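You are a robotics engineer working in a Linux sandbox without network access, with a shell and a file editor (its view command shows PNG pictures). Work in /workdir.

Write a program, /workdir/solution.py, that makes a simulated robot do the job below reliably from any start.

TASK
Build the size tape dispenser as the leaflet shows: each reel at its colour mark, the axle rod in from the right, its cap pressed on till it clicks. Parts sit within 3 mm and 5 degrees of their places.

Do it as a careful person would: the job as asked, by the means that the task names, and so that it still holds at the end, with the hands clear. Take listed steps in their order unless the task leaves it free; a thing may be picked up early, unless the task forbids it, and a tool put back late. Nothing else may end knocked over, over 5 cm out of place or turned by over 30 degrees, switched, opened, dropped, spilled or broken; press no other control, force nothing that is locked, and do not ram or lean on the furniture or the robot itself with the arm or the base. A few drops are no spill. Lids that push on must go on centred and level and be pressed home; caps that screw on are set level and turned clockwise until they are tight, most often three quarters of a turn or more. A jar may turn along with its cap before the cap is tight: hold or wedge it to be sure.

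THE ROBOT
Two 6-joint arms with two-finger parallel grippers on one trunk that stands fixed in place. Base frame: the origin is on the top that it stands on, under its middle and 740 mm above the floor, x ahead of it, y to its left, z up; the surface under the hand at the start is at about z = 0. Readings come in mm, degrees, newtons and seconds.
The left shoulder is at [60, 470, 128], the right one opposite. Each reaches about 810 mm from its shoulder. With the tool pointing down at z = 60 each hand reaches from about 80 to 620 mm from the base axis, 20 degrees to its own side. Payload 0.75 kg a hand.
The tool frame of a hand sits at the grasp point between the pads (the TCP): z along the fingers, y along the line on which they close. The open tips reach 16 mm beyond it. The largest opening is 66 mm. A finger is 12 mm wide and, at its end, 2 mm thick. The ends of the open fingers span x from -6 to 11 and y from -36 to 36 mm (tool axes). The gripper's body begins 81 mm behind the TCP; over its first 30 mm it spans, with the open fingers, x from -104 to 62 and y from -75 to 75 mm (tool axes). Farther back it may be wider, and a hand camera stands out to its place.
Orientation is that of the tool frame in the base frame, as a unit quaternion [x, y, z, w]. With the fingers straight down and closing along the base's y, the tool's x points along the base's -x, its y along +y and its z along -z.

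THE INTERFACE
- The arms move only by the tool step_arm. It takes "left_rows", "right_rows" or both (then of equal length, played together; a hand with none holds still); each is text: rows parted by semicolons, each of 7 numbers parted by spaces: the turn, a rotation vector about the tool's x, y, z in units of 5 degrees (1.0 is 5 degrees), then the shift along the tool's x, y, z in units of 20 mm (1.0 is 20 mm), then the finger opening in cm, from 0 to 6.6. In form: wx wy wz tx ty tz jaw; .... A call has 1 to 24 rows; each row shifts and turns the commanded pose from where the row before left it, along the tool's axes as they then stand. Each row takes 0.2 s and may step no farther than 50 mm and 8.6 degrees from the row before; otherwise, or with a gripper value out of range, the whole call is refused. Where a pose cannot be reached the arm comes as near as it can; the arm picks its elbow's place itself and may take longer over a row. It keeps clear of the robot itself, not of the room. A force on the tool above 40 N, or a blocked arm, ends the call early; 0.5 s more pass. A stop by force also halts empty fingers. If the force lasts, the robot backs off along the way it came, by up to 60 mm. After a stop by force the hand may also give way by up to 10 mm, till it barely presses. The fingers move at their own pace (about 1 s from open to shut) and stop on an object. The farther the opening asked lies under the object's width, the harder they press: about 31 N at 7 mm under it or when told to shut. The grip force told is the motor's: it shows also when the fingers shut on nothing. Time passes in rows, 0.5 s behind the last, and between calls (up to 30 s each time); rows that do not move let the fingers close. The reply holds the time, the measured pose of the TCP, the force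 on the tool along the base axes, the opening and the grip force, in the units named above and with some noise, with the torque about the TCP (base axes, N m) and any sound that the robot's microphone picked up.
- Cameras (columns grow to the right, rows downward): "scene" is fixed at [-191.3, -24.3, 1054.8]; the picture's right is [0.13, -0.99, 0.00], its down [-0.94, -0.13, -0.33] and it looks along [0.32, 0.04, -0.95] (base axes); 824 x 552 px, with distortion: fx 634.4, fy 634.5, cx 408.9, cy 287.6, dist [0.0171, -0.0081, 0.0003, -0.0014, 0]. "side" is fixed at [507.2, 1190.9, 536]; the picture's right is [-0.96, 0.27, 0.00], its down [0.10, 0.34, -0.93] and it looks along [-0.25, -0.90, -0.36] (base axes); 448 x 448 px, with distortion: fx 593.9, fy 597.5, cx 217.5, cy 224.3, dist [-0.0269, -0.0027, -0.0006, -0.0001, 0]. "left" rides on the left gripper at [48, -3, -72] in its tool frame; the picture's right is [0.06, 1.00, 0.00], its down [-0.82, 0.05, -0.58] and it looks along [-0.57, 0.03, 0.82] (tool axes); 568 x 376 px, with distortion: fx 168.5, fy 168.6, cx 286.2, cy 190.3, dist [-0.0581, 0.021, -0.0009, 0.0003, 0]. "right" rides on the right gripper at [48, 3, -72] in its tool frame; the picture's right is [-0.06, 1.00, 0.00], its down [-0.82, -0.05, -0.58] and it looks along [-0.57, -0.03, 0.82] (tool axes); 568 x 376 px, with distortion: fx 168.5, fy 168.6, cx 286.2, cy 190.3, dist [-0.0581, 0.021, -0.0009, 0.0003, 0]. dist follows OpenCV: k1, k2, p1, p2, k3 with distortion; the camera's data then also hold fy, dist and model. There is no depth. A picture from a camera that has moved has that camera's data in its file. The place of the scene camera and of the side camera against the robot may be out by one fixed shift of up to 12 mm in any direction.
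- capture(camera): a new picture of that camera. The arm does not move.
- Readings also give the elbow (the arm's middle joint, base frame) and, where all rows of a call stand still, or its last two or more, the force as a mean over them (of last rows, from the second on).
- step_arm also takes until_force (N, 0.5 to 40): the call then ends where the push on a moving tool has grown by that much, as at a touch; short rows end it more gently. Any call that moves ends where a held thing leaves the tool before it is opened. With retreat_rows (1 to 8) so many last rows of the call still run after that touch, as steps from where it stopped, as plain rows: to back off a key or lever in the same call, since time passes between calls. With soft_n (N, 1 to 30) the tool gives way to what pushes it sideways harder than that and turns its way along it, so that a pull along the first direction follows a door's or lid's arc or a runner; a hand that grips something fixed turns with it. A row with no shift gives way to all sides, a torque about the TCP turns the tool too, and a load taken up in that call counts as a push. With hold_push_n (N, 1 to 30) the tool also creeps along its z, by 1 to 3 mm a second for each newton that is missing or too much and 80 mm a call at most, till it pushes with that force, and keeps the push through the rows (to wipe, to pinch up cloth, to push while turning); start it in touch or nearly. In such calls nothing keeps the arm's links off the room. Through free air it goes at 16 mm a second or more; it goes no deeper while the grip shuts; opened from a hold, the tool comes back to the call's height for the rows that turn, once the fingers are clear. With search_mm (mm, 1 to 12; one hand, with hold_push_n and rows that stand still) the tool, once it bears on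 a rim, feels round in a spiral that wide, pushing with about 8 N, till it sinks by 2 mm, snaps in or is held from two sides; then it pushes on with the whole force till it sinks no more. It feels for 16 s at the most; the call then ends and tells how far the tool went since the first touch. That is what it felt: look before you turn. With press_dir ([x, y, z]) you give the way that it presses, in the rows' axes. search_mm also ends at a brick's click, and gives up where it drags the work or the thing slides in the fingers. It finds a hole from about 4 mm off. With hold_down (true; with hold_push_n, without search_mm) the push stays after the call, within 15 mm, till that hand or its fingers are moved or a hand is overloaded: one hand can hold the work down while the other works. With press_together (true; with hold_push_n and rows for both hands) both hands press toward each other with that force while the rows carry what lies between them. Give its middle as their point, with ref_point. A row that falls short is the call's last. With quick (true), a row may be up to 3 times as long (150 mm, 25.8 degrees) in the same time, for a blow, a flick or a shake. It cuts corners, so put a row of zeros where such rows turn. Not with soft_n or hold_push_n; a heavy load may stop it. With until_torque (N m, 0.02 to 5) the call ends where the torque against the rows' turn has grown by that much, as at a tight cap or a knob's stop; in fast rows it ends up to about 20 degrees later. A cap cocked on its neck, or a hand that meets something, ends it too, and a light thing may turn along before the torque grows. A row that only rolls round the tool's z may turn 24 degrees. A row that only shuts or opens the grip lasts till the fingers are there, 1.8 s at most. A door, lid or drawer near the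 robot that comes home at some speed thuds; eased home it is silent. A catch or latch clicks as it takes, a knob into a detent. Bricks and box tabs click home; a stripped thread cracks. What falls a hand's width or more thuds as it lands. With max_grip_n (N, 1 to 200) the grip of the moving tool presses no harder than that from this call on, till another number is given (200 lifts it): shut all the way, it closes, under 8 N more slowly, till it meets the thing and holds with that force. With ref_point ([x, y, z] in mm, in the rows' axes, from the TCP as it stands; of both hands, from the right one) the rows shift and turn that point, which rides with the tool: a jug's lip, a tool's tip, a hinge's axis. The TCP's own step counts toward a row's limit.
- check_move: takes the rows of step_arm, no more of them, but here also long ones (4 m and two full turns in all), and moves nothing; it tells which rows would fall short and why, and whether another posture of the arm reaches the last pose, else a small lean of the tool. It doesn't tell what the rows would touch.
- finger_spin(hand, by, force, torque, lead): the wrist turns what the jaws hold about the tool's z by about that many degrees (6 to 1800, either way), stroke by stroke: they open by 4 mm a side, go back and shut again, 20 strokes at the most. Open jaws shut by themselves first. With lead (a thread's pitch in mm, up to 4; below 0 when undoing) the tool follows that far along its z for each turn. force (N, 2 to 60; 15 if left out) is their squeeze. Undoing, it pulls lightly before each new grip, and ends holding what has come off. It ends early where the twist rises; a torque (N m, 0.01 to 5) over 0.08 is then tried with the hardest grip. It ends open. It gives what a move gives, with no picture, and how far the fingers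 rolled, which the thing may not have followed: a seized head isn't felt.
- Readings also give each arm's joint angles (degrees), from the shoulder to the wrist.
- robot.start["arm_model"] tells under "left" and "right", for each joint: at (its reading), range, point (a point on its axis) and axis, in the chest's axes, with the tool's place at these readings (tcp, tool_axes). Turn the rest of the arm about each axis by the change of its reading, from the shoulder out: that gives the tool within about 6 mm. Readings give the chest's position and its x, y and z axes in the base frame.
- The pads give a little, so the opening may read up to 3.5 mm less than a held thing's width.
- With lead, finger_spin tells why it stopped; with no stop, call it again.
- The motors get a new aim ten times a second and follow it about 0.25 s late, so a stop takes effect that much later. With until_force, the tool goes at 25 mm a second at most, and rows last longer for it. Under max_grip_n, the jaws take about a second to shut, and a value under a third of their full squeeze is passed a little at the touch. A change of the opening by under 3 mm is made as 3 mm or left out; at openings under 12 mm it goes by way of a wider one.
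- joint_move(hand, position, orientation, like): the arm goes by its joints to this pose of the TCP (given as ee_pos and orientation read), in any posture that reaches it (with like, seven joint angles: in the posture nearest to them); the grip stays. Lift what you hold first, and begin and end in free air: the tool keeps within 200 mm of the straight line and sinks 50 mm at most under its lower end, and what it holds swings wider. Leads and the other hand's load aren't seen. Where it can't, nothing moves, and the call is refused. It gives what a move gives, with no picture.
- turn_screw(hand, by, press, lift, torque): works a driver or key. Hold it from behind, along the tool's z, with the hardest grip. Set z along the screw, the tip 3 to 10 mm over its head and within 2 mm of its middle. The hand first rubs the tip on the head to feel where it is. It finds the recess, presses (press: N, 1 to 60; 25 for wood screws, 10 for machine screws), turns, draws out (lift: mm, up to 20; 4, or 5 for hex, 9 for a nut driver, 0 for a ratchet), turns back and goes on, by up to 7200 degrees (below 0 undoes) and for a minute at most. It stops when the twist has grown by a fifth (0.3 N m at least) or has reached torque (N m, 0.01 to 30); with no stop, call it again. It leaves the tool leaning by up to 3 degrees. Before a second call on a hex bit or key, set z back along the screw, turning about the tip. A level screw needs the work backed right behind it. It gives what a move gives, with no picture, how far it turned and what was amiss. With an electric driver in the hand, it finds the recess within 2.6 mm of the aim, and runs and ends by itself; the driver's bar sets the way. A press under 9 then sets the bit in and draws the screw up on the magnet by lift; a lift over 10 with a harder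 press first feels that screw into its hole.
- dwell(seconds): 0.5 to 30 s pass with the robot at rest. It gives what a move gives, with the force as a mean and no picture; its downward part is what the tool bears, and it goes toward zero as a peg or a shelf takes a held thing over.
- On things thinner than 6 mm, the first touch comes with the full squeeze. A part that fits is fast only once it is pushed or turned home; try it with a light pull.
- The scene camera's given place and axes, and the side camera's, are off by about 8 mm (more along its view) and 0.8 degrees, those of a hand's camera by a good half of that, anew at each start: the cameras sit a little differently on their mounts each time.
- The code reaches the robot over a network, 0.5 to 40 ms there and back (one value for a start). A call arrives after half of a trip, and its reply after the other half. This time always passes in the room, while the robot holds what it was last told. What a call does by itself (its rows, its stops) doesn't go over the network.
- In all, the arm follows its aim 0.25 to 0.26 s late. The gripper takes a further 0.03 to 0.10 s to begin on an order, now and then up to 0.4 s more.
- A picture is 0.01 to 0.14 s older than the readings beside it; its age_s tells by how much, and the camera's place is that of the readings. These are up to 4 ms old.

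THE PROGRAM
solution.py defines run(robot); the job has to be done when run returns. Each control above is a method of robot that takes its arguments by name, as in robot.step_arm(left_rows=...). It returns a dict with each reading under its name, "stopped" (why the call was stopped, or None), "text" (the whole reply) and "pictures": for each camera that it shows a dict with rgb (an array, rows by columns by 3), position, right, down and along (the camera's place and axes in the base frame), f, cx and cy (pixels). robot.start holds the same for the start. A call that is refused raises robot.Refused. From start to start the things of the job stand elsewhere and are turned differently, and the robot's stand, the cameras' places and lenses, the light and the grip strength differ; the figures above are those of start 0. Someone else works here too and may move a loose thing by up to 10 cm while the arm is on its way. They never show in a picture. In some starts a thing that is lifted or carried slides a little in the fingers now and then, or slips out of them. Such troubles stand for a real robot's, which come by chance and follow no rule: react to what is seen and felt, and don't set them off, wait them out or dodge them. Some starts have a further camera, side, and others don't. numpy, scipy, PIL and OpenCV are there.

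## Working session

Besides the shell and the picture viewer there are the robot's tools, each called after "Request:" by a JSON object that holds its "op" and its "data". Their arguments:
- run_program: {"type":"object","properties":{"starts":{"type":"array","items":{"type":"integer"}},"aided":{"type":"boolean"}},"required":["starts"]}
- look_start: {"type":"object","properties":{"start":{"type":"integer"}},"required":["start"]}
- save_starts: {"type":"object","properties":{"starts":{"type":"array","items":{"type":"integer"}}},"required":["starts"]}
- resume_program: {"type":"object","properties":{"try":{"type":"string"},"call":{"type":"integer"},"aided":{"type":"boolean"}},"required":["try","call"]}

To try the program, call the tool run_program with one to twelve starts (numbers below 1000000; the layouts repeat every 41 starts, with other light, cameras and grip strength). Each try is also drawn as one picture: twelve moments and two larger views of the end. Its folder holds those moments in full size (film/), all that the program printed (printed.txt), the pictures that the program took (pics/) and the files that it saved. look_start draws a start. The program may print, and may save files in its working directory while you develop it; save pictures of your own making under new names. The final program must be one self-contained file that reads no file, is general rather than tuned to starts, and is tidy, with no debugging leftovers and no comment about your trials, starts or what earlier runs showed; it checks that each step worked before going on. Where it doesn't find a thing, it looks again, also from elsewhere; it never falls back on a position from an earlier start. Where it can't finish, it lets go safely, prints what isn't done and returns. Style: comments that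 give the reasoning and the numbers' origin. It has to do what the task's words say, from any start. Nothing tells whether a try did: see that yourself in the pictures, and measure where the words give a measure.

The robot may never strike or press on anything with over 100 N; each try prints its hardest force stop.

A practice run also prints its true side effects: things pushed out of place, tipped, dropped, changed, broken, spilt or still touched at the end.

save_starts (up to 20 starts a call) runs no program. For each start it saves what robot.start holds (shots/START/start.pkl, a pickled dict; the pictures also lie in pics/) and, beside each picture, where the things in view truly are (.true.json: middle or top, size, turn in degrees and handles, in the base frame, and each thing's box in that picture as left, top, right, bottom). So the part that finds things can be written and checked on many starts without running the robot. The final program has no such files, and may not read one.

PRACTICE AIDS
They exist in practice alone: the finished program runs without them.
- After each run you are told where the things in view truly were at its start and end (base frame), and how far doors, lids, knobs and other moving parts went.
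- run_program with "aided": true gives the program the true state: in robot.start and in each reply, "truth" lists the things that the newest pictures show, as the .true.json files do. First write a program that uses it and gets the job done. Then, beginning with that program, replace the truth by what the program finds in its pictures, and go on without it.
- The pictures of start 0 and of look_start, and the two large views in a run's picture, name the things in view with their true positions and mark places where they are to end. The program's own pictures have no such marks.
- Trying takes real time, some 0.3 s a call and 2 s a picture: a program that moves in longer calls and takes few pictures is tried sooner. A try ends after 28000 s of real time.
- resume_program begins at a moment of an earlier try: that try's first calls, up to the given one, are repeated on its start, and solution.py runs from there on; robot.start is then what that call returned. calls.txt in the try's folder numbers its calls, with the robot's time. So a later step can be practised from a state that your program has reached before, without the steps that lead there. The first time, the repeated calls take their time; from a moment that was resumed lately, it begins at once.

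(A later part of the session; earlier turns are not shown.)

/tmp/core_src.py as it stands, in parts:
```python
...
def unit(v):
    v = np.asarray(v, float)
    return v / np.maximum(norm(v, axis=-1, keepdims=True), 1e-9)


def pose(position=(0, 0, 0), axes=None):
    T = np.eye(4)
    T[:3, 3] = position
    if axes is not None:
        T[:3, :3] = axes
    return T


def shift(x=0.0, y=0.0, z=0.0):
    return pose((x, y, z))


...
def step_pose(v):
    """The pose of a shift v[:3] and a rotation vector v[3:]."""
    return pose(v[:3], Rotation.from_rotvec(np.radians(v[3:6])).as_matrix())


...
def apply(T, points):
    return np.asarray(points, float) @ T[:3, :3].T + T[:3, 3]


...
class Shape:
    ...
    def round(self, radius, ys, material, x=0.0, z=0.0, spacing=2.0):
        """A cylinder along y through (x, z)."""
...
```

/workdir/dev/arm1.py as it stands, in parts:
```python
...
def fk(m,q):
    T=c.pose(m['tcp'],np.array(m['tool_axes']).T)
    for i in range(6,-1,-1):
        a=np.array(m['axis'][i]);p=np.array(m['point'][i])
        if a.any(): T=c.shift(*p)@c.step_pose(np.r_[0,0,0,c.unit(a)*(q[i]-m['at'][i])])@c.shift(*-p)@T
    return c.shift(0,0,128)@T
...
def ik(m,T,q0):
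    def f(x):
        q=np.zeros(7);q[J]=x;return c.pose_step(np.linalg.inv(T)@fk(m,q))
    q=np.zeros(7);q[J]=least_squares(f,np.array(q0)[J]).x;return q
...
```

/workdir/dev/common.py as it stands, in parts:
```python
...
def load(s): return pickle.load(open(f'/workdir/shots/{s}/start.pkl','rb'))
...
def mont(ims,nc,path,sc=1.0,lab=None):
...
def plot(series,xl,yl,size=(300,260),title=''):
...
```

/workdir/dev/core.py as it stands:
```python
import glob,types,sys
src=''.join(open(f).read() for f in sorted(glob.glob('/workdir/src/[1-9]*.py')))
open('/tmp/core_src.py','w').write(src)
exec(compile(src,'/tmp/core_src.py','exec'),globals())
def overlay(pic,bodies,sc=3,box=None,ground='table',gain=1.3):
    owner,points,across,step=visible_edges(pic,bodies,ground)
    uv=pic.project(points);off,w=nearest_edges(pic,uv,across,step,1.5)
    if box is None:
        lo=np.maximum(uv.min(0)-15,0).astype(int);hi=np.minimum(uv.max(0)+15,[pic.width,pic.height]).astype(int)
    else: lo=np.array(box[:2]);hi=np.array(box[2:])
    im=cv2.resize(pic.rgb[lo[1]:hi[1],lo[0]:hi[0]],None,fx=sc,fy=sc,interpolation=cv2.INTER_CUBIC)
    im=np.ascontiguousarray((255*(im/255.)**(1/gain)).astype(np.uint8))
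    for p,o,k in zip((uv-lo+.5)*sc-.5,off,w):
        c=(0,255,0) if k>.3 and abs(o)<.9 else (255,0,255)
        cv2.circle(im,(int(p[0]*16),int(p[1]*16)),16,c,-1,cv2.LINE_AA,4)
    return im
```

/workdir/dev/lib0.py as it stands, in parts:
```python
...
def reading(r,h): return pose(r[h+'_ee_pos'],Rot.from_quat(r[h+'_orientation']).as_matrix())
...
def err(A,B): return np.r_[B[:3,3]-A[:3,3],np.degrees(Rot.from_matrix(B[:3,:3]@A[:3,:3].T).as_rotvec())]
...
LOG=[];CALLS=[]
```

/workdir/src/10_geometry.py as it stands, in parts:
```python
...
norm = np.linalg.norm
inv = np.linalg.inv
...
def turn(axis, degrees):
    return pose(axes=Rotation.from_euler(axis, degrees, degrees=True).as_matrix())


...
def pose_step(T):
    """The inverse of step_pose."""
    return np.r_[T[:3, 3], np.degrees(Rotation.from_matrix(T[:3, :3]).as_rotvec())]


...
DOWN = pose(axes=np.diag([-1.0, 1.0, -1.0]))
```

View /workdir/v/a.png

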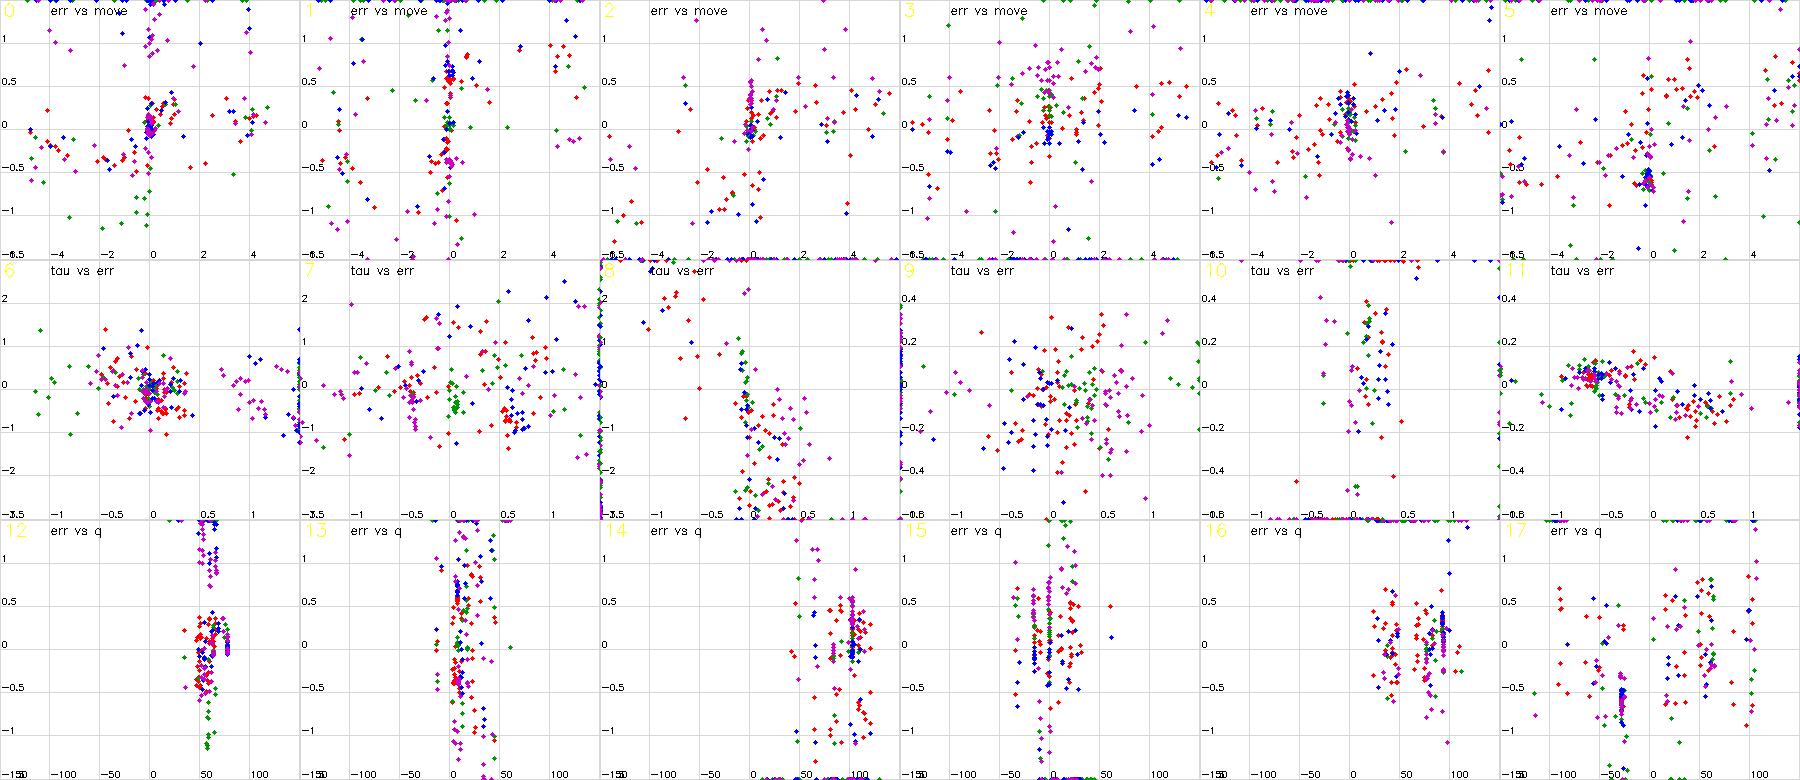

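```bash
cd /workdir/dev; cat > t.py <<'E'
from arm1 import *
from lib0 import err
for run,s in (('006_start8',8),):
    C=pickle.load(open(f'../runs/{run}/calls.pkl','rb'))
    for h in('left','right'):
        m=load(s)['arm_model'][h]
        for i,(hh,cmd,r) in enumerate(C):
            if hh!=h: continue
            T=reading(r,h);qr=np.array(r[h+'_joint angles']);q=ik(m,T,qr);qc=ik(m,cmd,qr)
            if i%2==0: print(h[0],i,q[J].round(0),err(cmd,T).round(1),(qc-q)[J].round(1),r[h+'_ft_force'],r['stopped'])
E
python t.py; head -50 ../runs/006_start8/calls.txt | cut -c1-200
```

```text
l 0 [ 62. -10. 106.   0.  84.  62.] [ 2.8 -1.5  1.8 -0.2  0.  -0.3] [ 0.4 -0.3  0.7 -0.1 -0.2  0.8] [4.0, -6.2, 2.9] None
l 2 [ 78.   8. 103. -15.  94. -29.] [ 0.8 -1.2  3.8 -1.2 -0.3  0.6] [ 0.2  0.7  0.2 -0.1  0.2 -0.5] [0.3, -1.4, 2.7] None
l 4 [ 78.   8. 103. -15.  94. -28.] [ 0.9 -1.1  3.5 -1.  -0.5  0.5] [ 0.1  0.6  0.2  0.1  0.2 -0.6] [1.1, -1.7, 2.8] None
l 6 [ 78.   8. 103. -15.  94. -28.] [ 1.1 -1.   3.1 -1.1 -0.5  0.4] [ 0.1  0.7  0.   0.1  0.4 -0.6] [1.4, 0.2, 3.0] None
l 8 [ 79.   8. 104. -15.  94. -28.] [ 0.7 -0.9  2.6 -0.9 -0.6  0.3] [-0.   0.6 -0.   0.2  0.3 -0.6] [1.4, -2.2, 2.2] None
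l 10 [ 79.   8. 104. -15.  94. -28.] [ 0.9 -0.8  2.4 -0.9 -0.6  0.3] [-0.   0.5 -0.   0.3  0.3 -0.6] [0.2, 0.6, 1.7] None
l 12 [ 79.   8. 104. -15.  94. -28.] [ 1.  -0.6  2.3 -0.9 -0.6  0.3] [-0.   0.6 -0.1  0.3  0.4 -0.6] [0.7, -0.4, 2.4] None
l 14 [ 49. -13. 109.   0.  83.  48.] [-0.1 -0.6  0.2 -0.1  0.  -0.8] [-0.  -0.   0.1 -0.1  0.   0.8] [3.2, -4.9, 1.5] None
l 30 [ 50.  -8. 122.  62.  36. -82.] [-4.8  2.6  0.   0.2 -0.1 -0.1] [-0.4  0.9 -0.9  0.5  0.3 -0.5] [-6.2, 4.6, -0.8] None
l 40 [60. 22. 81.  1. 77. 59.] [-2.9  1.4  2.3 -0.3 -0.3 -0. ] [-0.3  0.9 -0.9  0.1  0.4 -0.2] [-6.0, 9.4, -1.8] None
l 42 [ 66.   6. 121. -34.  24.  99.] [ 2.4  1.  -1.4  0.5  0.1  0.1] [ 0.4 -0.3  0.3 -0.5 -0.3  0.8] [4.5, -8.4, -1.6] None
l 44 [ 66.   6. 122. -34.  25.  99.] [ 1.4  0.1 -0.8  0.1 -0.1 -0.2] [ 0.2 -0.2  0.  -0.   0.3  0.4] [3.7, -8.2, -2.5] None
l 46 [53. 31. 66. 12. 93. 51.] [ 0.1  1.8  1.9 -0.1 -0.1  0.4] [ 0.1  0.6 -0.6  0.   0.2 -0.2] [-6.0, 7.4, -2.6] None
l 48 [60. 26. 80. -0. 75. 16.] [ 1.1  0.2 -5.1  0.7  0.3  0.7] [ 0.1 -0.9  0.5  0.1 -0.4 -0.6] [7.3, -10.2, -0.6] None
l 50 [60. 25. 81. -1. 74. 16.] [-0.1  0.5 -6.3  0.6  0.5 -0.4] [ 0.1 -0.7 -0.1 -0.1  0.1  0.5] [5.1, -8.6, -0.6] None
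l 52 [ 51.   5. 110.  19.  47. -50.] [-1.2  2.  -4.1  0.2  0.4  0. ] [ 0.1 -0.1 -0.6 -0.3  0.3  0.4] [3.8, -3.2, -2.2] None
l 54 [ 49.   5. 115.  29.  42. -60.] [-1.8 -1.2 -0.6  0.4  0.2 -0.3] [-0.4 -0.2  0.3  0.5 -0.4 -0.5] [6.1, -6.6, 0.2] None
l 56 [ 48.   4. 114.  32.  43. -64.] [-2.   3.2 -1.6  0.2  0.1 -0.2] [ 0.1  0.4 -0.7 -0.   0.   0.4] [-2.8, 4.4, -1.8] None
l 58 [ 66.  45.  47.  -9. 106. -26.] [ 1.1 -0.1 -6.5  0.8  0.2 -0.1] [ 0.  -1.1  0.5  0.2 -0.3  0.2] [7.1, -14.2, 1.8] None
l 60 [ 51.   5. 110.  21.  48. -91.] [ 0.3 -0.4 -1.   0.5  0.  -0.1] [-0.1 -0.4  0.4  0.5 -0.4 -0.4] [5.2, -7.2, 0.3] None
l 62 [ 52.   4. 111.  20.  46. -90.] [ 0.9 -0.1 -1.7  0.2  0.1 -0.3] [ 0.2 -0.4  0.2 -0.2 -0.2  0.6] [7.2, -6.3, -0.3] None
l 64 [ 50.  19.  91.  21.  68. -89.] [ 0.7  3.   1.8 -0.1  0.2  0.6] [ 0.4  0.5 -0.5 -0.2 -0.1 -0.2] [-4.5, 5.1, 0.1] None
l 66 [ 63.  12. 106.  -9.  43.  23.] [ 0.4  1.2  1.3 -0.1 -0.2 -0.4] [ 0.1  0.4 -0.3 -0.   0.2  0.6] [0.0, 2.9, -0.2] None
l 68 [ 64.  12. 106. -11.  42.  26.] [ 2.4  0.5  4.9 -0.1 -0.5  0.5] [ 0.1  0.4  0.3  0.6 -0.5 -0.6] [1.5, -1.9, 1.8] None
l 70 [ 57.   3. 116.   9.  37.  52.] [-4.   0.7 -5.7  0.5 -0.1 -0.8] [-0.5 -0.2 -0.8  0.2  0.7  0.4] [-1.5, 1.3, -4.1] None
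l 72 [ 59.  23.  87.  -0.  70. 103.] [-2.8  1.4  2.6 -0.  -0.5 -0.8] [-0.4  0.8 -0.8  0.4  0.3  0.3] [-5.5, 7.5, -0.9] None
l 74 [ 59.  23.  87.  -1.  69. 104.] [ 1.9 -0.4  1.6 -0.3  0.1 -0.2] [ 0.3 -0.   0.3 -0.3 -0.1  0.6] [3.9, -4.3, 1.9] None
l 76 [48. 23. 92. 22. 66. 84.] [ 1.8 -0.8  1.5 -0.2 -0.1 -0.1] [ 0.1 -0.1  0.5 -0.1 -0.2  0.2] [3.5, -3.2, 2.7] None
l 78 [ 50.  10. 109.  23.  44.  36.] [ 1.9  0.7 -2.5  0.4  0.2  0.5] [ 0.2 -0.5  0.2  0.3 -0.1 -0.6] [6.0, -7.5, -1.1] None
l 80 [ 50.  10. 111.  23.  41.  35.] [ 2.2  1.  -2.8  0.4  0.3  0.4] [ 0.3 -0.5  0.2  0.2 -0.1 -0.3] [6.3, -8.0, -1.0] None
r 16 [ 78.   9. 103. -15.  94. -28.] [ 1.9  1.2  2.2  0.4 -0.6 -1. ] [ 0.2 -0.   0.5  0.1 -0.3 -0.8] [0.0, 1.8, 2.2] None
r 18 [ 78.   9. 103. -16.  94. -28.] [ 1.7  0.5  0.8  0.3 -0.7 -0.5] [ 0.1  0.1  0.1  0.4  0.1 -0.7] [1.2, 3.7, 1.8] None
r 20 [ 79.   8. 104. -16.  94. -28.] [ 1.7  0.4  0.6  0.4 -0.7 -0.3] [ 0.   0.1 -0.   0.4  0.2 -0.6] [-0.2, 1.6, 2.0] None
r 22 [ 79.   8. 104. -16.  94. -29.] [ 1.6  0.3  0.5  0.2 -0.7 -0.3] [ 0.   0.1 -0.   0.4  0.2 -0.5] [-0.2, 0.9, 1.1] None
r 24 [ 79.   8. 104. -16.  94. -28.] [ 1.5  0.3  0.3  0.2 -0.7 -0.3] [-0.   0.1 -0.   0.4  0.2 -0.5] [0.6, -2.2, -0.3] None
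r 26 [ 78.   9. 104. -15.  94. -29.] [ 1.4  0.2  0.2  0.2 -0.5 -0.4] [ 0.1  0.1 -0.   0.3  0.2 -0.5] [0.1, -0.9, 1.6] None
r 28 [ 78.   9. 104. -15.  94. -28.] [ 1.3  0.2  0.1  0.2 -0.5 -0.4] [ 0.1  0.1 -0.   0.3  0.2 -0.5] [-0.4, -0.2, 1.5] None
r 32 [65. 18. 85. -0. 78. 65.] [-1.3 -3.4 -0.2 -0.3  0.   0. ] [-0.   0.5 -0.8  0.2 -0.  -0.1] [-4.3, -8.9, -1.5] None
r 34 [ 65.  18.  84.  -0.  78. -25.] [ 0.4 -0.6 -0.4 -0.2 -0.2 -0.4] [-0.   0.  -0.1  0.2  0.  -0.5] [-1.9, -3.3, 0.3] None
r 36 [  65.   18.   84.   -1.   78. -115.] [ 0.7 -1.1 -0.3 -0.3 -0.3 -0.3] [-0.1  0.  -0.1  0.5 -0.1 -0.5] [-1.4, -2.5, -0.2] None
r 38 [ 35. -12.  99.   0.  93.  35.] [ 0.2  2.4 -2.   0.2  0.3  0.7] [-0.1 -0.4 -0.  -0.4  0.2  0.6] [6.0, 3.8, 2.8] None
r 82 [64. 45. 48. -0. 87. 64.] [ 1.9 -4.1 -0.8 -0.5 -0.1  0.3] [ 0.3  0.5 -1.1  0.3  0.2  0.6] [-6.6, -14.0, -2.4] None
r 84 [64. 45. 50. -0. 86. 63.] [ 2.3 -0.9 -7.7 -0.6  0.4 -0.4] [ 0.3 -1.   0.4 -0.1 -0.1 -0.1] [6.2, 12.8, 0.5] None
r 86 [ 76.  13. 104. -32.  38. 102.] [ 3.4 -1.1 -5.4 -0.6 -0.2 -0.5] [ 0.3 -0.7  0.1  0.6 -0.1 -0.5] [3.0, 8.1, -0.4] None
r 88 [ 59.  59.  18.  12. 110.  62.] [-3.7 -2.9 -3.8  0.3 -1.6 -0. ] [-0.6  3.  -6.6  1.6  2.5  0.8] [-5.8, -9.3, -0.9] None
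r 90 [ 59.  53.  30.  13. 101.  61.] [ -3.8  -0.3 -11.7  -0.5  -1.4  -0.3] [ -0.8   4.4 -10.7   1.8   6.6   0.8] [10.7, 17.4, 2.2] None
r 92 [66. 44. 49. -1. 86. 21.] [  0.   -3.  -13.4  -0.2  -1.7  -1.2] [-0.5  1.3 -5.   1.6  4.1 -1.7] [7.7, 18.4, 0.6] None
r 94 [ 59.  17.  93.  15.  48. -38.] [-3.4 -0.8 -9.5  0.1 -1.6 -0.8] [-1.   0.4 -2.6  1.7  3.5 -1.6] [5.1, 9.8, -0.4] None
r 96 [ 59.  17.  94.  16.  48. -40.] [-5.9 -4.2 -8.4 -0.  -1.4 -0.7] [-1.   1.1 -3.4  1.4  3.4 -1.3] [-0.8, -0.3, -0.8] None
r 98 [ 58.  14. 101.  23.  39. -47.] [-5.4 -0.9 -9.5  0.  -1.5 -0.1] [-1.1  0.3 -2.5  1.   3.4 -0.5] [6.3, 10.0, -1.1] None
r 100 [ 68.  57.  23.  -4. 106. -23.] [ -1.4 -24.3   3.7  12.9  -1.5  -0.3] [  2.1   6.6 -12.1  -4.1   1.7  -1. ] [-5.4, -15.0, -2.1] None
r 102 [ 68.  53.  34.  -5.  99. -24.] [  0.6 -25.2  -8.9  11.9  -1.2  -1.2] [  2.3  10.7 -22.4  -4.2   9.2  -2.5] [9.0, 20.6, 1.1] None
r 104 [  55.   11.  109.   37.   35. -101.] [ -7.6 -30.5 -22.2  12.4  -1.   -0.1] [  4.    7.4 -20.2 -20.8  18.8  22.9] [-2.2, -2.8, -4.4] None
r 106 [ 55.  27.  88.  32.  53. -93.] [ -1.5 -25.   -6.2  13.1  -1.7  -0.7] [  3.5  10.4 -22.3 -12.4  19.6  16.4] [-5.0, -9.2, -0.7] None
r 108 [ 55.  27.  87.  31.  52. -93.] [ -1.6 -21.6  -9.1  12.5  -1.1  -0.7] [  3.4   9.  -20.6 -12.4  18.6  15.5] [5.1, 6.7, 0.3] None
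r 110 [ 67.  15. 103. -10.  33.  35.] [ -2.5 -31.5 -17.8  12.   -1.2  -0.4] [  2.5   9.4 -21.5  -1.   23.9  -1.8] [0.4, -1.8, -4.0] None
r 112 [ 62.   9. 115.  21.  19.  47.] [ -6.1 -25.5 -18.8  12.4  -1.3   0.2] [  2.9   6.3 -18.1 -18.8  22.3  18.4] [3.5, 7.4, -2.9] None
r 114 [ 61.   8. 115.  23.  19.  47.] [ -5.7 -27.2 -17.1  12.9  -1.2  -0.3] [  3.1   6.7 -18.6 -20.3  22.5  19.6] [0.7, 4.1, -1.8] None
r 116 [ 62.  27.  79.   4.  62. 107.] [ -2.  -25.6  -7.2  13.   -1.3  -0.4] [  2.8  14.8 -28.2  -5.3  25.4   3.9] [3.7, 6.5, 1.6] None
r 118 [51. 28. 85. 32. 56. 79.] [  0.3 -19.4  -3.5  13.2  -2.1  -0.3] [  3.6   9.4 -19.9 -11.7  17.9  16. ] [0.6, 1.4, 3.4] None
r 120 [52. 28. 87. 32. 55. 77.] [  0.6 -20.3 -11.8  12.6  -1.1  -0.9] [  3.8   8.2 -19.6 -12.4  17.9  15.8] [4.6, 5.2, -0.9] None
r 122 [ 54.  19. 105.  41.  31.  24.] [ -0.4 -22.2 -17.3  12.6  -1.   -0.8] [  3.9   5.2 -17.  -24.   17.5  25.3] [4.9, 6.0, -4.1] None
r 124 [ 20. -17. 130.  15.  61.  14.] [ -6.1 -35.7 -81.   14.2  -1.1  -0.7] [ 15.    4.9 -21.9 -14.8  22.4  20.8] [6.5, 3.3, -0.4] None
1 1.8 s step_arm
2 5.3 s step_arm
3 6.0 s step_arm
4 6.7 s step_arm
5 7.7 s dwell
6 7.8 s capture
7 8.7 s step_arm
8 9.4 s step_arm
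9 10.4 s dwell
10 10.4 s capture
11 11.3 s step_arm
12 12.1 s step_arm
13 13.1 s dwell
14 13.1 s capture
15 14.0 s step_arm
16 14.8 s step_arm
17 15.8 s dwell
18 15.8 s capture
19 16.7 s step_arm
20 17.4 s step_arm
21 18.4 s dwell
22 18.4 s capture
23 19.4 s step_arm
24 20.1 s step_arm
25 21.1 s dwell
26 21.1 s capture
27 24.7 s step_arm
28 26.2 s step_arm
29 29.8 s step_arm
30 30.5 s step_arm
31 31.2 s step_arm
32 32.3 s dwell
33 32.3 s capture
34 33.2 s step_arm
35 33.9 s step_arm
36 35.0 s dwell
37 35.0 s capture
38 35.9 s step_arm
39 36.6 s step_arm
40 37.6 s dwell
41 37.6 s capture
42 38.6 s step_arm
43 39.3 s step_arm
44 40.3 s dwell
45 40.3 s capture
46 41.3 s step_arm
47 42.0 s step_arm
48 43.0 s dwell
49 43.0 s capture
50 44.0 s step_arm
```

```bash
cd /workdir/dev; cat > t.py <<'E'
from arm1 import *
DD=[]
for run,s in (('006_start8',8),('006_start38',38)):
    C=pickle.load(open(f'../runs/{run}/calls.pkl','rb'))
    for h in('left','right'):
        m=load(s)['arm_model'][h];prev=None;D=[]
        for hh,cmd,r in C:
            if hh!=h: continue
            T=reading(r,h);qr=np.array(r[h+'_joint angles']);q=ik(m,T,qr);qc=ik(m,cmd,qr)
            if np.abs(qc-q).max()>1.8: break
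            F=np.r_[r[h+'_ft_force'],r[h+'_moment']]
            Jc=np.zeros((6,6))
            for k,j in enumerate(J):
                d=q.copy();d[j]+=.01;T2=fk(m,d);T1=fk(m,q)
                Jc[:3,k]=(T2[:3,3]-T1[:3,3])/np.radians(.01)/1000;Jc[3:,k]=Rot.from_matrix(T2[:3,:3]@T1[:3,:3].T).as_rotvec()/np.radians(.01)
            tau=Jc.T@F
            if prev is not None: D.append(np.r_[(q-prev)[J],(qc-q)[J],tau,(q-qr)[J],q[J]])
            prev=q
        D=np.array(D);print(s,h,len(D));DD.append(D)
A=np.concatenate(DD)
for k in range(6): print(k,np.polyfit(A[:,6+k],A[:,12+k],1),np.corrcoef(A[:,6+k],A[:,12+k])[0,1])
ims=[plot([(np.arcsinh(D[:,k]*2),D[:,6+k]) for D in DD],(-6,6),(-1.5,1.5),title='err vs move') for k in range(6)]
ims+=[plot([(D[:,6+k],D[:,12+k]) for D in DD],(-1.5,1.5),(-6,6) if k<3 else (-1.5,1.5),title='tau vs err') for k in range(6)]
mont(ims,6,'a.png')
E
python t.py; cat ../runs/004_start5/printed.txt | cut -c1-220 | head -70
```

```text
8 left 58
8 right 28
38 left 21
38 right 30
0 [-0.67  0.02] -0.3465841748322583
1 [ 0.03 -0.03] 0.02351334555041858
2 [-3.03 -0.43] -0.688928347008445
3 [ 0.01 -0.07] 0.011723591120660687
4 [ 1.27 -0.14] 0.2606269368902435
5 [-0.13 -0.02] -0.7273930932088611
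['Refused', 'start']
0 0 0 0 0 0 6.6 {} t 0.8 [0.1 0.  0.  0.  0.  0. ] [0.5, -1.3, 0.4] None [] 0.8
time: 0.8
left_ee_pos: [344.4, 74.6, 213.7]
left_orientation: [0.004, 1.0, 0.009, -0.007]
left_ft_force: [0.5, -1.3, 0.4]
left_mean force: [0.94, -1.0, 0.74]
left_moment: [-0.02, 0.05, -0.01]
left_finger_gap: 66.1
left_grip_force: 0.1
left_joint angles: [54.3, 28.6, 0.0, 51.7, 0.1, 101.0, 53.8]
left_elbow: [174.0, 311.0, 362.9]
right_ee_pos: [344.2, -345.2, 318.5]
right_orientation: [-0.001, 1.0, -0.004, -0.007]
right_ft_force: [0.3, 0.3, 0.9]
right_mean force: [0.14, -0.62, 0.72]
right_moment: [-0.01, 0.14, 0.07]
right_finger_gap: 66.1
right_grip_force: 0.1
right_joint angles: [23.8, -6.3, 0.0, 79.8, -0.1, 107.5, 23.6]
right_elbow: [83.9, -459.1, 432.9]
left joints allow a turn about the tool's z of: [220.0, -120.0]
chest position: [0.2, -0.0, 128.0]
chest axes: [[1.0, 0.0, 0.0], [0.0, 1.0, 0.0], [0.0, 0.0, 1.0]]
dict_keys(['stopped', 'text', 'time', 'left_ee_pos', 'left_orientation', 'left_ft_force', 'left_mean force', 'left_moment', 'left_finger_gap', 'left_grip_force', 'left_joint angles', 'left_elbow', 'right_ee_pos', 'right_
0 0 0 0 0 0 6.6 {} t 1.5 [0.1 0.  0.  0.  0.  0. ] [0.5, -1.6, 1.4] None [] 0.89
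0 0 0 0 0 0 6.6 {} t 2.3 [0.1 0.  0.  0.  0.  0. ] [2.0, -0.7, 1.2] None [] 0.9
0 0 0 0 0 0 6.6 {} t 3.0 [0. 0. 0. 0. 0. 0.] [1.8, -1.1, 0.2] None [] 0.63
0 0 0 0 2 0 6.6 {} t 3.7 [-0.9  36.9  -1.3   0.23  0.23  0.34] [7.6, -12.1, 4.3] None [] 1.04
0 0 0 0 0 0 6.6 {} t 4.5 [-1.5  38.1  -2.1   0.35  0.34  0.23] [9.2, -11.2, 4.2] None [] 0.91
0 0 0 0 0 0 6.6 {} t 5.2 [-1.6  38.2  -2.    0.35  0.34  0.23] [8.1, -11.0, 3.7] None [] 0.78
0 0 0 0 -0.05 0 6.6 {} t 6.0 [-1.6  38.2  -2.    0.35  0.34  0.23] [2.3, -4.2, 0.5] None [] 1.65
0 0 0 0 -0.05 0 6.6 {} t 6.7 [-1.5  38.2  -1.9   0.23  0.34  0.23] [0.2, -0.6, -1.8] None [] 0.9
0 0 0 0 -0.05 0 6.6 {} t 7.5 [-1.5  38.2  -1.7   0.23  0.23  0.23] [-4.6, 5.1, -4.6] None [] 0.87
0 0 0 0 -0.05 0 6.6 {} t 8.2 [-1.2  37.5  -0.6   0.12  0.11  0.23] [-6.2, 7.6, -4.3] None [] 0.89
0 0 0 0 -0.05 0 6.6 {} t 8.9 [-1.1  37.4  -0.5   0.12  0.11  0.23] [-6.9, 7.9, -4.2] None [] 0.95
0 0 0 0 -0.05 0 6.6 {} t 9.7 [ 0.   36.1   2.1  -0.23 -0.12  0.23] [-8.3, 10.7, -5.7] None [] 0.95
0 0 0 0 -0.05 0 6.6 {} t 10.4 [ 0.5  35.4   1.4  -0.11 -0.12  0.23] [-7.7, 11.0, -5.0] None [] 0.73
0 0 0 0 -0.05 0 6.6 {} t 11.2 [ 0.6  34.7   1.5  -0.11 -0.12  0.23] [-7.9, 11.6, -5.3] None [] 1.54
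0 0 0 0 0 0.05 6.6 {} t 11.9 [ 0.7  34.6   1.6  -0.11 -0.12  0.23] [-6.9, 9.7, -4.9] None [] 0.87
0 0 0 0 0 0.05 6.6 {} t 12.6 [ 0.7  34.5   1.6  -0.11 -0.12  0.23] [-4.1, 5.8, -2.6] None [] 0.87
0 0 0 0 0 0.05 6.6 {} t 13.4 [ 0.6  33.7   1.8  -0.23 -0.23  0.11] [-1.9, 3.0, -0.8] None [] 0.83
0 0 0 0 0 0.05 6.6 {} t 14.1 [ 1.4  32.6   1.2  -0.57 -0.46  0.11] [2.3, -2.0, 3.2] None [] 0.86
0 0 0 0 0 0.05 6.6 {} t 14.9 [ 1.3  32.7   1.   -0.57 -0.46  0.11] [2.3, -2.3, 3.7] None [] 0.91
0 0 0 0 0 0.05 6.6 {} t 15.6 [ 1.4  32.6  -0.8  -0.57 -0.46  0.11] [2.0, -2.9, 3.6] None [] 0.95
0 0 0 0 0 0.05 6.6 {} t 16.3 [ 1.4  32.6  -1.8  -0.57 -0.46  0.11] [3.1, -3.6, 4.5] None [] 1.46
0 0 0 0 0 0.05 6.6 {} t 17.1 [ 1.5  32.5  -3.8  -0.57 -0.46  0.11] [2.1, -3.7, 4.3] None [] 0.65
0 0 0 0 0 -0.05 6.6 {} t 17.8 [ 1.5  32.5  -3.9  -0.46 -0.46  0.11] [-0.2, 1.4, 1.3] None [] 0.6
0 0 0 0 0 -0.05 6.6 {} t 18.6 [ 1.   33.   -4.   -0.34 -0.34  0.11] [-1.2, 3.0, -1.7] None [] 0.84
0 0 0 0 0 -0.05 6.6 {} t 19.3 [ 0.8  33.4  -3.7  -0.23 -0.23  0.11] [-0.2, 1.5, -0.8] None [] 0.99
0 0 0 0 0 -0.05 6.6 {} t 20.1 [ 0.1  33.9  -4.    0.   -0.    0.11] [-5.7, 8.0, -4.7] None [] 0.75
0 0 0 0 0 -0.05 6.6 {} t 20.8 [ 0.1  34.1  -2.9   0.   -0.    0.11] [-5.7, 9.3, -5.3] None [] 0.55
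0 0 0 0 0 -0.05 6.6 {} t 21.5 [ 0.2  33.6  -0.4  -0.12 -0.11 -0.  ] [-7.4, 10.6, -5.3] None [] 1.67
0 0 0 0 0 -0.05 6.6 {} t 22.3 [ 0.3  33.5  -0.3  -0.12 -0.11 -0.  ] [-5.7, 8.9, -5.0] None [] 0.77
0 0 0 0 0 -0.05 6.6 {} t 23.0 [ 0.2  33.6   0.6  -0.12 -0.11 -0.  ] [-8.3, 10.9, -5.2] None [] 0.77
0 0 0 0 0 -0.05 6.6 {} t 23.8 [ 0.   33.8   1.1   0.   -0.    0.11] [-6.1, 10.1, -6.4] None [] 0.8
0 0 0 0 0 -0.05 6.6 {} t 24.5 [-0.2  34.1   2.3   0.   -0.    0.11] [-6.6, 9.9, -5.3] None [] 0.7
0 0 0 0 0 -0.05 6.6 {} t 25.2 [-0.4  34.2   3.4   0.   -0.    0.11] [-6.8, 9.4, -5.5] None [] 0.61
0 0 0 0 0 -0.05 6.6 {} t 26.0 [-0.4  34.2   4.6   0.   -0.    0.11] [-7.7, 8.9, -5.6] None [] 0.56
0 0 0 0.05 0 0 6.6 {} t 26.7 [-0.5  34.2   4.7   0.   -0.    0.11] [-6.7, 9.1, -5.7] None [] 1.73
0 0 0 0.05 0 0 6.6 {} t 27.5 [-0.8  33.8   5.    0.   -0.    0.11] [-6.9, 9.6, -5.4] None [] 0.63
0 0 0 0.05 0 0 6.6 {} t 28.2 [-1.4  33.3   4.9   0.   -0.    0.11] [-2.8, 3.8, -2.0] None [] 0.58
0 0 0 0.05 0 0 6.6 {} t 28.9 [-1.9  32.9   4.9   0.   -0.    0.11] [2.6, -1.0, 1.2] None [] 0.49
0 0 0 0.05 0 0 6.6 {} t 29.7 [-2.3  32.4   4.5   0.   -0.12  0.11] [7.0, -7.8, 4.5] None [] 0.51
0 0 0 0.05 0 0 6.6 {} t 30.4 [-3.   32.3   3.8   0.12  0.11  0.11] [7.2, -8.9, 5.2] None [] 0.58
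0 0 0 0.05 0 0 6.6 {} t 31.2 [-3.8  32.4   2.6   0.23  0.11  0.11] [8.4, -10.1, 4.8] None [] 1.09
0 0 0 0.05 0 0 6.6 {} t 31.9 [-4.8  32.1   1.2   0.35  0.23  0.11] [9.7, -10.1, 4.1] None [] 1.24
0 0 0.1 0 0 0 6.6 {} t 32.6 [-5.2  32.3   0.1   0.35  0.23  0.11] [10.1, -11.4, 3.9] None [] 0.77
0 0 0.1 0 0 0 6.6 {} t 33.5 [-6.2  31.4   0.5   0.11  0.35 -0.34] [9.2, -10.4, 3.6] None [] 0.74
0 0 0.1 0 0 0 6.6 {} t 34.2 [-6.   31.6   0.6   0.34  0.35 -0.92] [4.3, -6.2, 0.0] None [] 0.6
```

View /workdir/v/a.png

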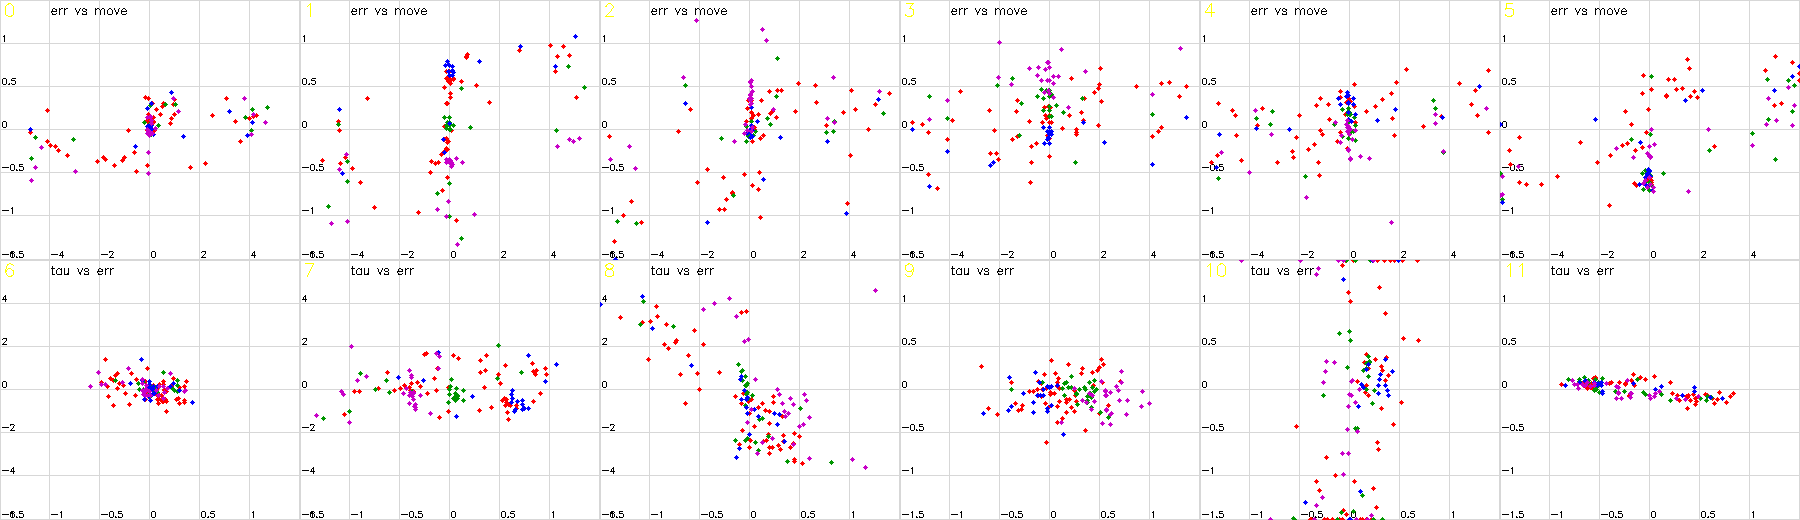

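```bash
cd /workdir/dev; cat > t.py <<'E'
from arm1 import *
for s in (3,8):
  for h in('left','right'):
    m=load(s)['arm_model'][h];M=np.eye(4)
    for i in J:
        a=np.array(m['axis'][i]);p=np.array(m['point'][i])
        print(h,i,(M[:3,:3]@a).round(4),c.apply(M,p),m['range'][i])
        M=M@c.shift(*p)@c.step_pose(np.r_[0,0,0,c.unit(a)*(0-m['at'][i])])@c.shift(*-p)
    print((M@c.pose(m['tcp'],np.array(m['tool_axes']).T))[:3].round(3).tolist())
p=load(3)['pictures']['left'];print({k:v for k,v in p.items() if k!='rgb'})
print([k for k in load(3)])
import glob
print({tuple(load(s)['chest position']) for s in range(40)})
E
python t.py
```

```text
left 0 [ 0.  0. -1.] [ 60. 470. -48.] [-175.0, 175.0]
left 1 [-0.  1.  0.] [ 60. 470.   0.] [-104.0, 70.0]
left 3 [-0.  1. -0.] [119.51 470.03 300.05] [2.0, 178.0]
left 4 [ 0. -0. -1.] [119.5  470.02 500.  ] [-175.0, 175.0]
left 5 [-0.  1. -0.] [119.48 470.03 600.12] [-105.0, 126.0]
left 6 [-0. -0. -1.] [119.6  470.01 704.96] [-175.0, 175.0]
[[1.0, 0.001, -0.001, 119.453], [-0.001, 1.0, 0.0, 470.009], [0.001, -0.0, 1.0, 799.887]]
right 0 [0. 0. 1.] [  60. -470.  -48.] [-175.0, 175.0]
right 1 [-0.  1.  0.] [  60. -470.    0.] [-104.0, 70.0]
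right 3 [-0.  1.  0.] [ 119.55 -469.97  300.  ] [2.0, 178.0]
right 4 [-0. -0.  1.] [ 119.48 -469.97  500.  ] [-175.0, 175.0]
right 5 [-0.  1.  0.] [ 119.55 -469.99  600.03] [-105.0, 126.0]
right 6 [-0. -0.  1.] [ 119.57 -470.01  704.75] [-175.0, 175.0]
[[1.0, -0.001, -0.001, 119.457], [0.001, 1.0, -0.0, -470.024], [0.001, 0.0, 1.0, 799.77]]
left 0 [ 0.  0. -1.] [ 60. 470. -48.] [-175.0, 175.0]
left 1 [-0.  1.  0.] [ 60. 470.   0.] [-104.0, 70.0]
left 3 [-0.  1.  0.] [119.55 470.05 300.05] [2.0, 178.0]
left 4 [-0. -0. -1.] [119.56 470.07 500.02] [-175.0, 175.0]
left 5 [-0.  1. -0.] [119.58 470.06 600.05] [-105.0, 126.0]
left 6 [-0.  0. -1.] [119.64 470.   704.78] [-175.0, 175.0]
[[1.0, 0.001, -0.001, 119.554], [-0.001, 1.0, -0.0, 469.957], [0.001, 0.0, 1.0, 799.796]]
right 0 [0. 0. 1.] [  60. -470.  -48.] [-175.0, 175.0]
right 1 [0. 1. 0.] [  60. -470.    0.] [-104.0, 70.0]
right 3 [ 0.  1. -0.] [ 119.53 -470.05  300.  ] [2.0, 178.0]
right 4 [ 0. -0.  1.] [ 119.48 -469.98  500.01] [-175.0, 175.0]
right 5 [ 0.  1. -0.] [ 119.49 -470.02  600.  ] [-105.0, 126.0]
right 6 [-0.  0.  1.] [ 119.46 -470.03  704.72] [-175.0, 175.0]
[[1.0, -0.001, -0.001, 119.474], [0.001, 1.0, 0.0, -470.021], [0.001, -0.0, 1.0, 799.736]]
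{'position': array([300.6,  55.8, 284.7]), 'right': array([-0.05,  1.  ,  0.02]), 'down': array([0.82, 0.03, 0.56]), 'along': array([ 0.56,  0.05, -0.83]), 'f': 168.5, 'cx': 286.2, 'cy': 190.3, 'fy': 168.6, 'dist': array([-0.06,  0.02, -0.  ,  0.  ,  0.  ]), 'model': 'radial', 'age_s': 0.107}
['stopped', 'text', 'time', 'left_ee_pos', 'left_orientation', 'left_ft_force', 'left_moment', 'left_finger_gap', 'left_grip_force', 'left_joint angles', 'left_elbow', 'right_ee_pos', 'right_orientation', 'right_ft_force', 'right_moment', 'right_finger_gap', 'right_grip_force', 'right_joint angles', 'right_elbow', 'chest position', 'chest axes', 'pictures', 'arm_model']
{(0.1, -0.0, 128.1), (-0.2, -0.0, 128.1), (-0.1, -0.0, 128.1), (0.0, 0.1, 128.1), (-0.1, 0.1, 128.0), (0.2, 0.1, 128.0), (0.1, 0.0, 127.8), (-0.1, 0.0, 127.8), (-0.2, 0.1, 128.1), (0.2, -0.3, 127.8), (-0.1, 0.0, 128.2), (-0.0, 0.1, 128.2), (-0.0, -0.1, 128.0), (-0.1, 0.1, 128.1), (0.2, 0.1, 128.1), (0.0, -0.1, 127.9), (-0.2, -0.1, 127.9), (-0.1, -0.1, 127.9), (0.0, 0.2, 128.1), (-0.0, -0.0, 128.0), (-0.0, -0.1, 128.1), (-0.3, -0.0, 128.0), (-0.0, -0.0, 127.9), (0.1, -0.1, 128.1), (0.1, -0.0, 128.0), (0.2, -0.0, 128.0), (-0.0, -0.0, 128.1), (0.0, 0.1, 128.0), (0.1, -0.0, 127.9), (-0.1, -0.0, 127.9), (0.0, 0.1, 127.9)}
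```

```bash
cd /workdir; cat >> src/10_geometry.py <<'E'

# ---------------------------------------------------------------------------
# The arms' links, from robot.start['arm_model'] with all joints turned to zero.
# Joints: waist, shoulder, elbow, forearm roll, wrist pitch, wrist roll.
# ---------------------------------------------------------------------------

UPPER_ARM, FOREARM, HAND = np.array([59.55, 0.0, 300.0]), 300.0, 199.8
JOINT_LOW = np.array([-175, -104, 2, -175, -105, -175.0])
JOINT_HIGH = np.array([175, 70, 178, 175, 126, 175.0])


def joint_frames(shoulder, q):
    """The frames behind each joint, and the tool's last."""
    frames, T = [], pose(shoulder)
    links = (np.zeros(3), np.zeros(3), UPPER_ARM, np.zeros(3), (0, 0, FOREARM), np.zeros(3))
    for link, about_y, a in zip(links, (0, 1, 1, 0, 1, 0), np.radians(q)):
        c, s = np.cos(a), np.sin(a)
        T = T @ pose(link, [[c, 0, s], [0, 1, 0], [-s, 0, c]] if about_y else [[c, -s, 0], [s, c, 0], [0, 0, 1]])
        frames.append(T)
    return frames + [T @ shift(z=HAND)]


def forward(shoulder, q):
    return joint_frames(shoulder, q)[-1]


def backward(shoulder, T, near=None):
    """Joint angles for a tool pose, with the elbow up; out of reach, the arm is straight.

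    Of the wrist's two postures it takes the one nearer to the angles near, else the usual one.
    """
    wrist = T[:3, 3] - HAND * T[:3, 2] - shoulder
    upper, crook = norm(UPPER_ARM), np.arctan2(UPPER_ARM[0], UPPER_ARM[2])
    bend = np.arccos(np.clip((wrist @ wrist - upper ** 2 - FOREARM ** 2) / (2 * upper * FOREARM), -1, 1))
    lean = np.arctan2(norm(wrist[:2]), wrist[2]) - np.arctan2(FOREARM * np.sin(bend), upper + FOREARM * np.cos(bend))
    q = np.degrees([np.arctan2(wrist[1], wrist[0]), lean - crook, bend + crook])
    R = (turn('z', q[0]) @ turn('y', q[1] + q[2]))[:3, :3].T @ T[:3, :3]
    angles = np.degrees([np.arctan2(R[1, 2], R[0, 2]), np.arccos(np.clip(R[2, 2], -1, 1)),
                         np.arctan2(R[2, 1], -R[2, 0])])
    flipped = (angles * [1, -1, 1] + [0, 180, 0] + 720) % 360 - 180
    if near is not None and norm(flipped - near[3:]) < norm(angles - near[3:]):
        angles = flipped
    return np.r_[q, angles]


def jacobian(shoulder, q):
    """How the TCP shifts (mm) and turns (degrees), in the room's axes, per degree of each joint."""
    frames = joint_frames(shoulder, q)
    axes = np.array([F[:3, 1 if about_y else 2] for F, about_y in zip(frames, (0, 1, 1, 0, 1, 0))])
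    levers = np.array([frames[-1][:3, 3] - F[:3, 3] for F in frames[:6]])
    return np.c_[np.radians(np.cross(axes, levers)), axes].T
E
cat > dev/exp1.py <<'E'
import pickle
SIDE=dict(left=1,right=-1)
def reading(r,h): return pose(r[h+'_ee_pos'],Rotation.from_quat(r[h+'_orientation']).as_matrix())
def rowtxt(poses,jaw):
    out=[]
    for A,B in zip(poses,poses[1:]):
        v=pose_step(inv(A)@B);out.append(' '.join('%.5f'%x for x in np.r_[v[3:]/5,v[:3]/20,jaw/10]))
    return ';'.join(out)
def run(robot):
    H=('left','right');S={h:np.array([60,470*SIDE[h],128.]) for h in H}
    aim={h:reading(robot.start,h) for h in H};LOG=[]
    def move(q,n=1,hold=0):
        k={}
        for h in H:
            q0=backward(S[h],aim[h]);P=[aim[h]]+[forward(S[h],q0+(q[h]-q0)*t) for t in np.linspace(0,1,n+1)[1:]];P+=[P[-1]]*hold
            k[h+'_rows']=rowtxt(P,66);aim[h]=P[-1]
        r=robot.step_arm(**k);LOG.append((dict(q),{k:v for k,v in r.items() if k not in('truth','pictures','text')}))
        if r['stopped']: print(r['stopped'])
        return r
    rng=np.random.default_rng(1)
    for P in ([300,130,160],[250,330,160]):
        q={h:backward(S[h],shift(P[0],P[1]*SIDE[h],P[2])@turn('x',-15*SIDE[h])@DOWN) for h in H}
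        move(q,20,2)
        for sg,n in((1,16),(-1,32),(1,24)):
            for i in range(n):
                q={h:q[h]+sg*np.array([.06,.1,.1,.1,.1,.1]) for h in H};move(q)
        for i in range(25):
            d=rng.normal(size=6)*1.5;move({h:q[h]+d for h in H},2,i%2*2)
    pickle.dump(LOG,open('log.pkl','wb'))
    # does joint_move set the command?
    for h in H:
        r=robot.step_arm(**{h+'_rows':'0 0 0 0.5 0 0 6.6'})
        T=shift(280,250*SIDE[h],200)@DOWN
        r=robot.joint_move(hand=h,position=T[:3,3].tolist(),orientation=Rotation.from_matrix(T[:3,:3]).as_quat().tolist());print(r['time'],r[h+'_ee_pos'],r[h+'_orientation'],r[h+'_ft_force'])
        for row in ('0 0 0 0 0 0 6.6','0 0 0 0 0 -1 6.6','0 0 0 0 0 1 6.6','0 0 0 0 0 1 6.6','0 0 0 0 0 -1 6.6'):
            r=robot.step_arm(**{h+'_rows':row});print(r[h+'_ee_pos'],r[h+'_ft_force'])
    print(robot.check_move(left_rows='0 0 0 0 0 -1 6.6;0 0 0 0 -30 0 6.6'))
E
cat src/10_geometry.py dev/exp1.py > solution.py; cd dev; python -c "
from core import *
from common import load
from lib0 import reading
r=load(3)
for h,s in(('left',1),('right',-1)):
    T=reading(r,h);S=np.array([60,470*s,128.]);q=backward(S,T);print(q,r[h+'_joint angles'],np.abs(forward(S,q)-T).max(),backward(S,T,q*[1,1,1,1,-1,1]+[0,0,0,170,0,-170]))
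"
```

```text
[-55.03  33.07  44.27   0.   104.06 -54.69] [55.0, 33.2, 0.0, 44.1, 0.1, 104.2, 54.6] 1.1368683772161603e-13 [-55.03  33.07  44.27   0.   104.06 -54.69]
[ 22.66  -8.91  87.9   -0.03 102.13  22.53] [22.7, -8.9, 0.0, 87.9, -0.1, 102.2, 22.6] 5.684341886080802e-14 [  22.66   -8.91   87.9   179.97 -102.13 -157.47]
```

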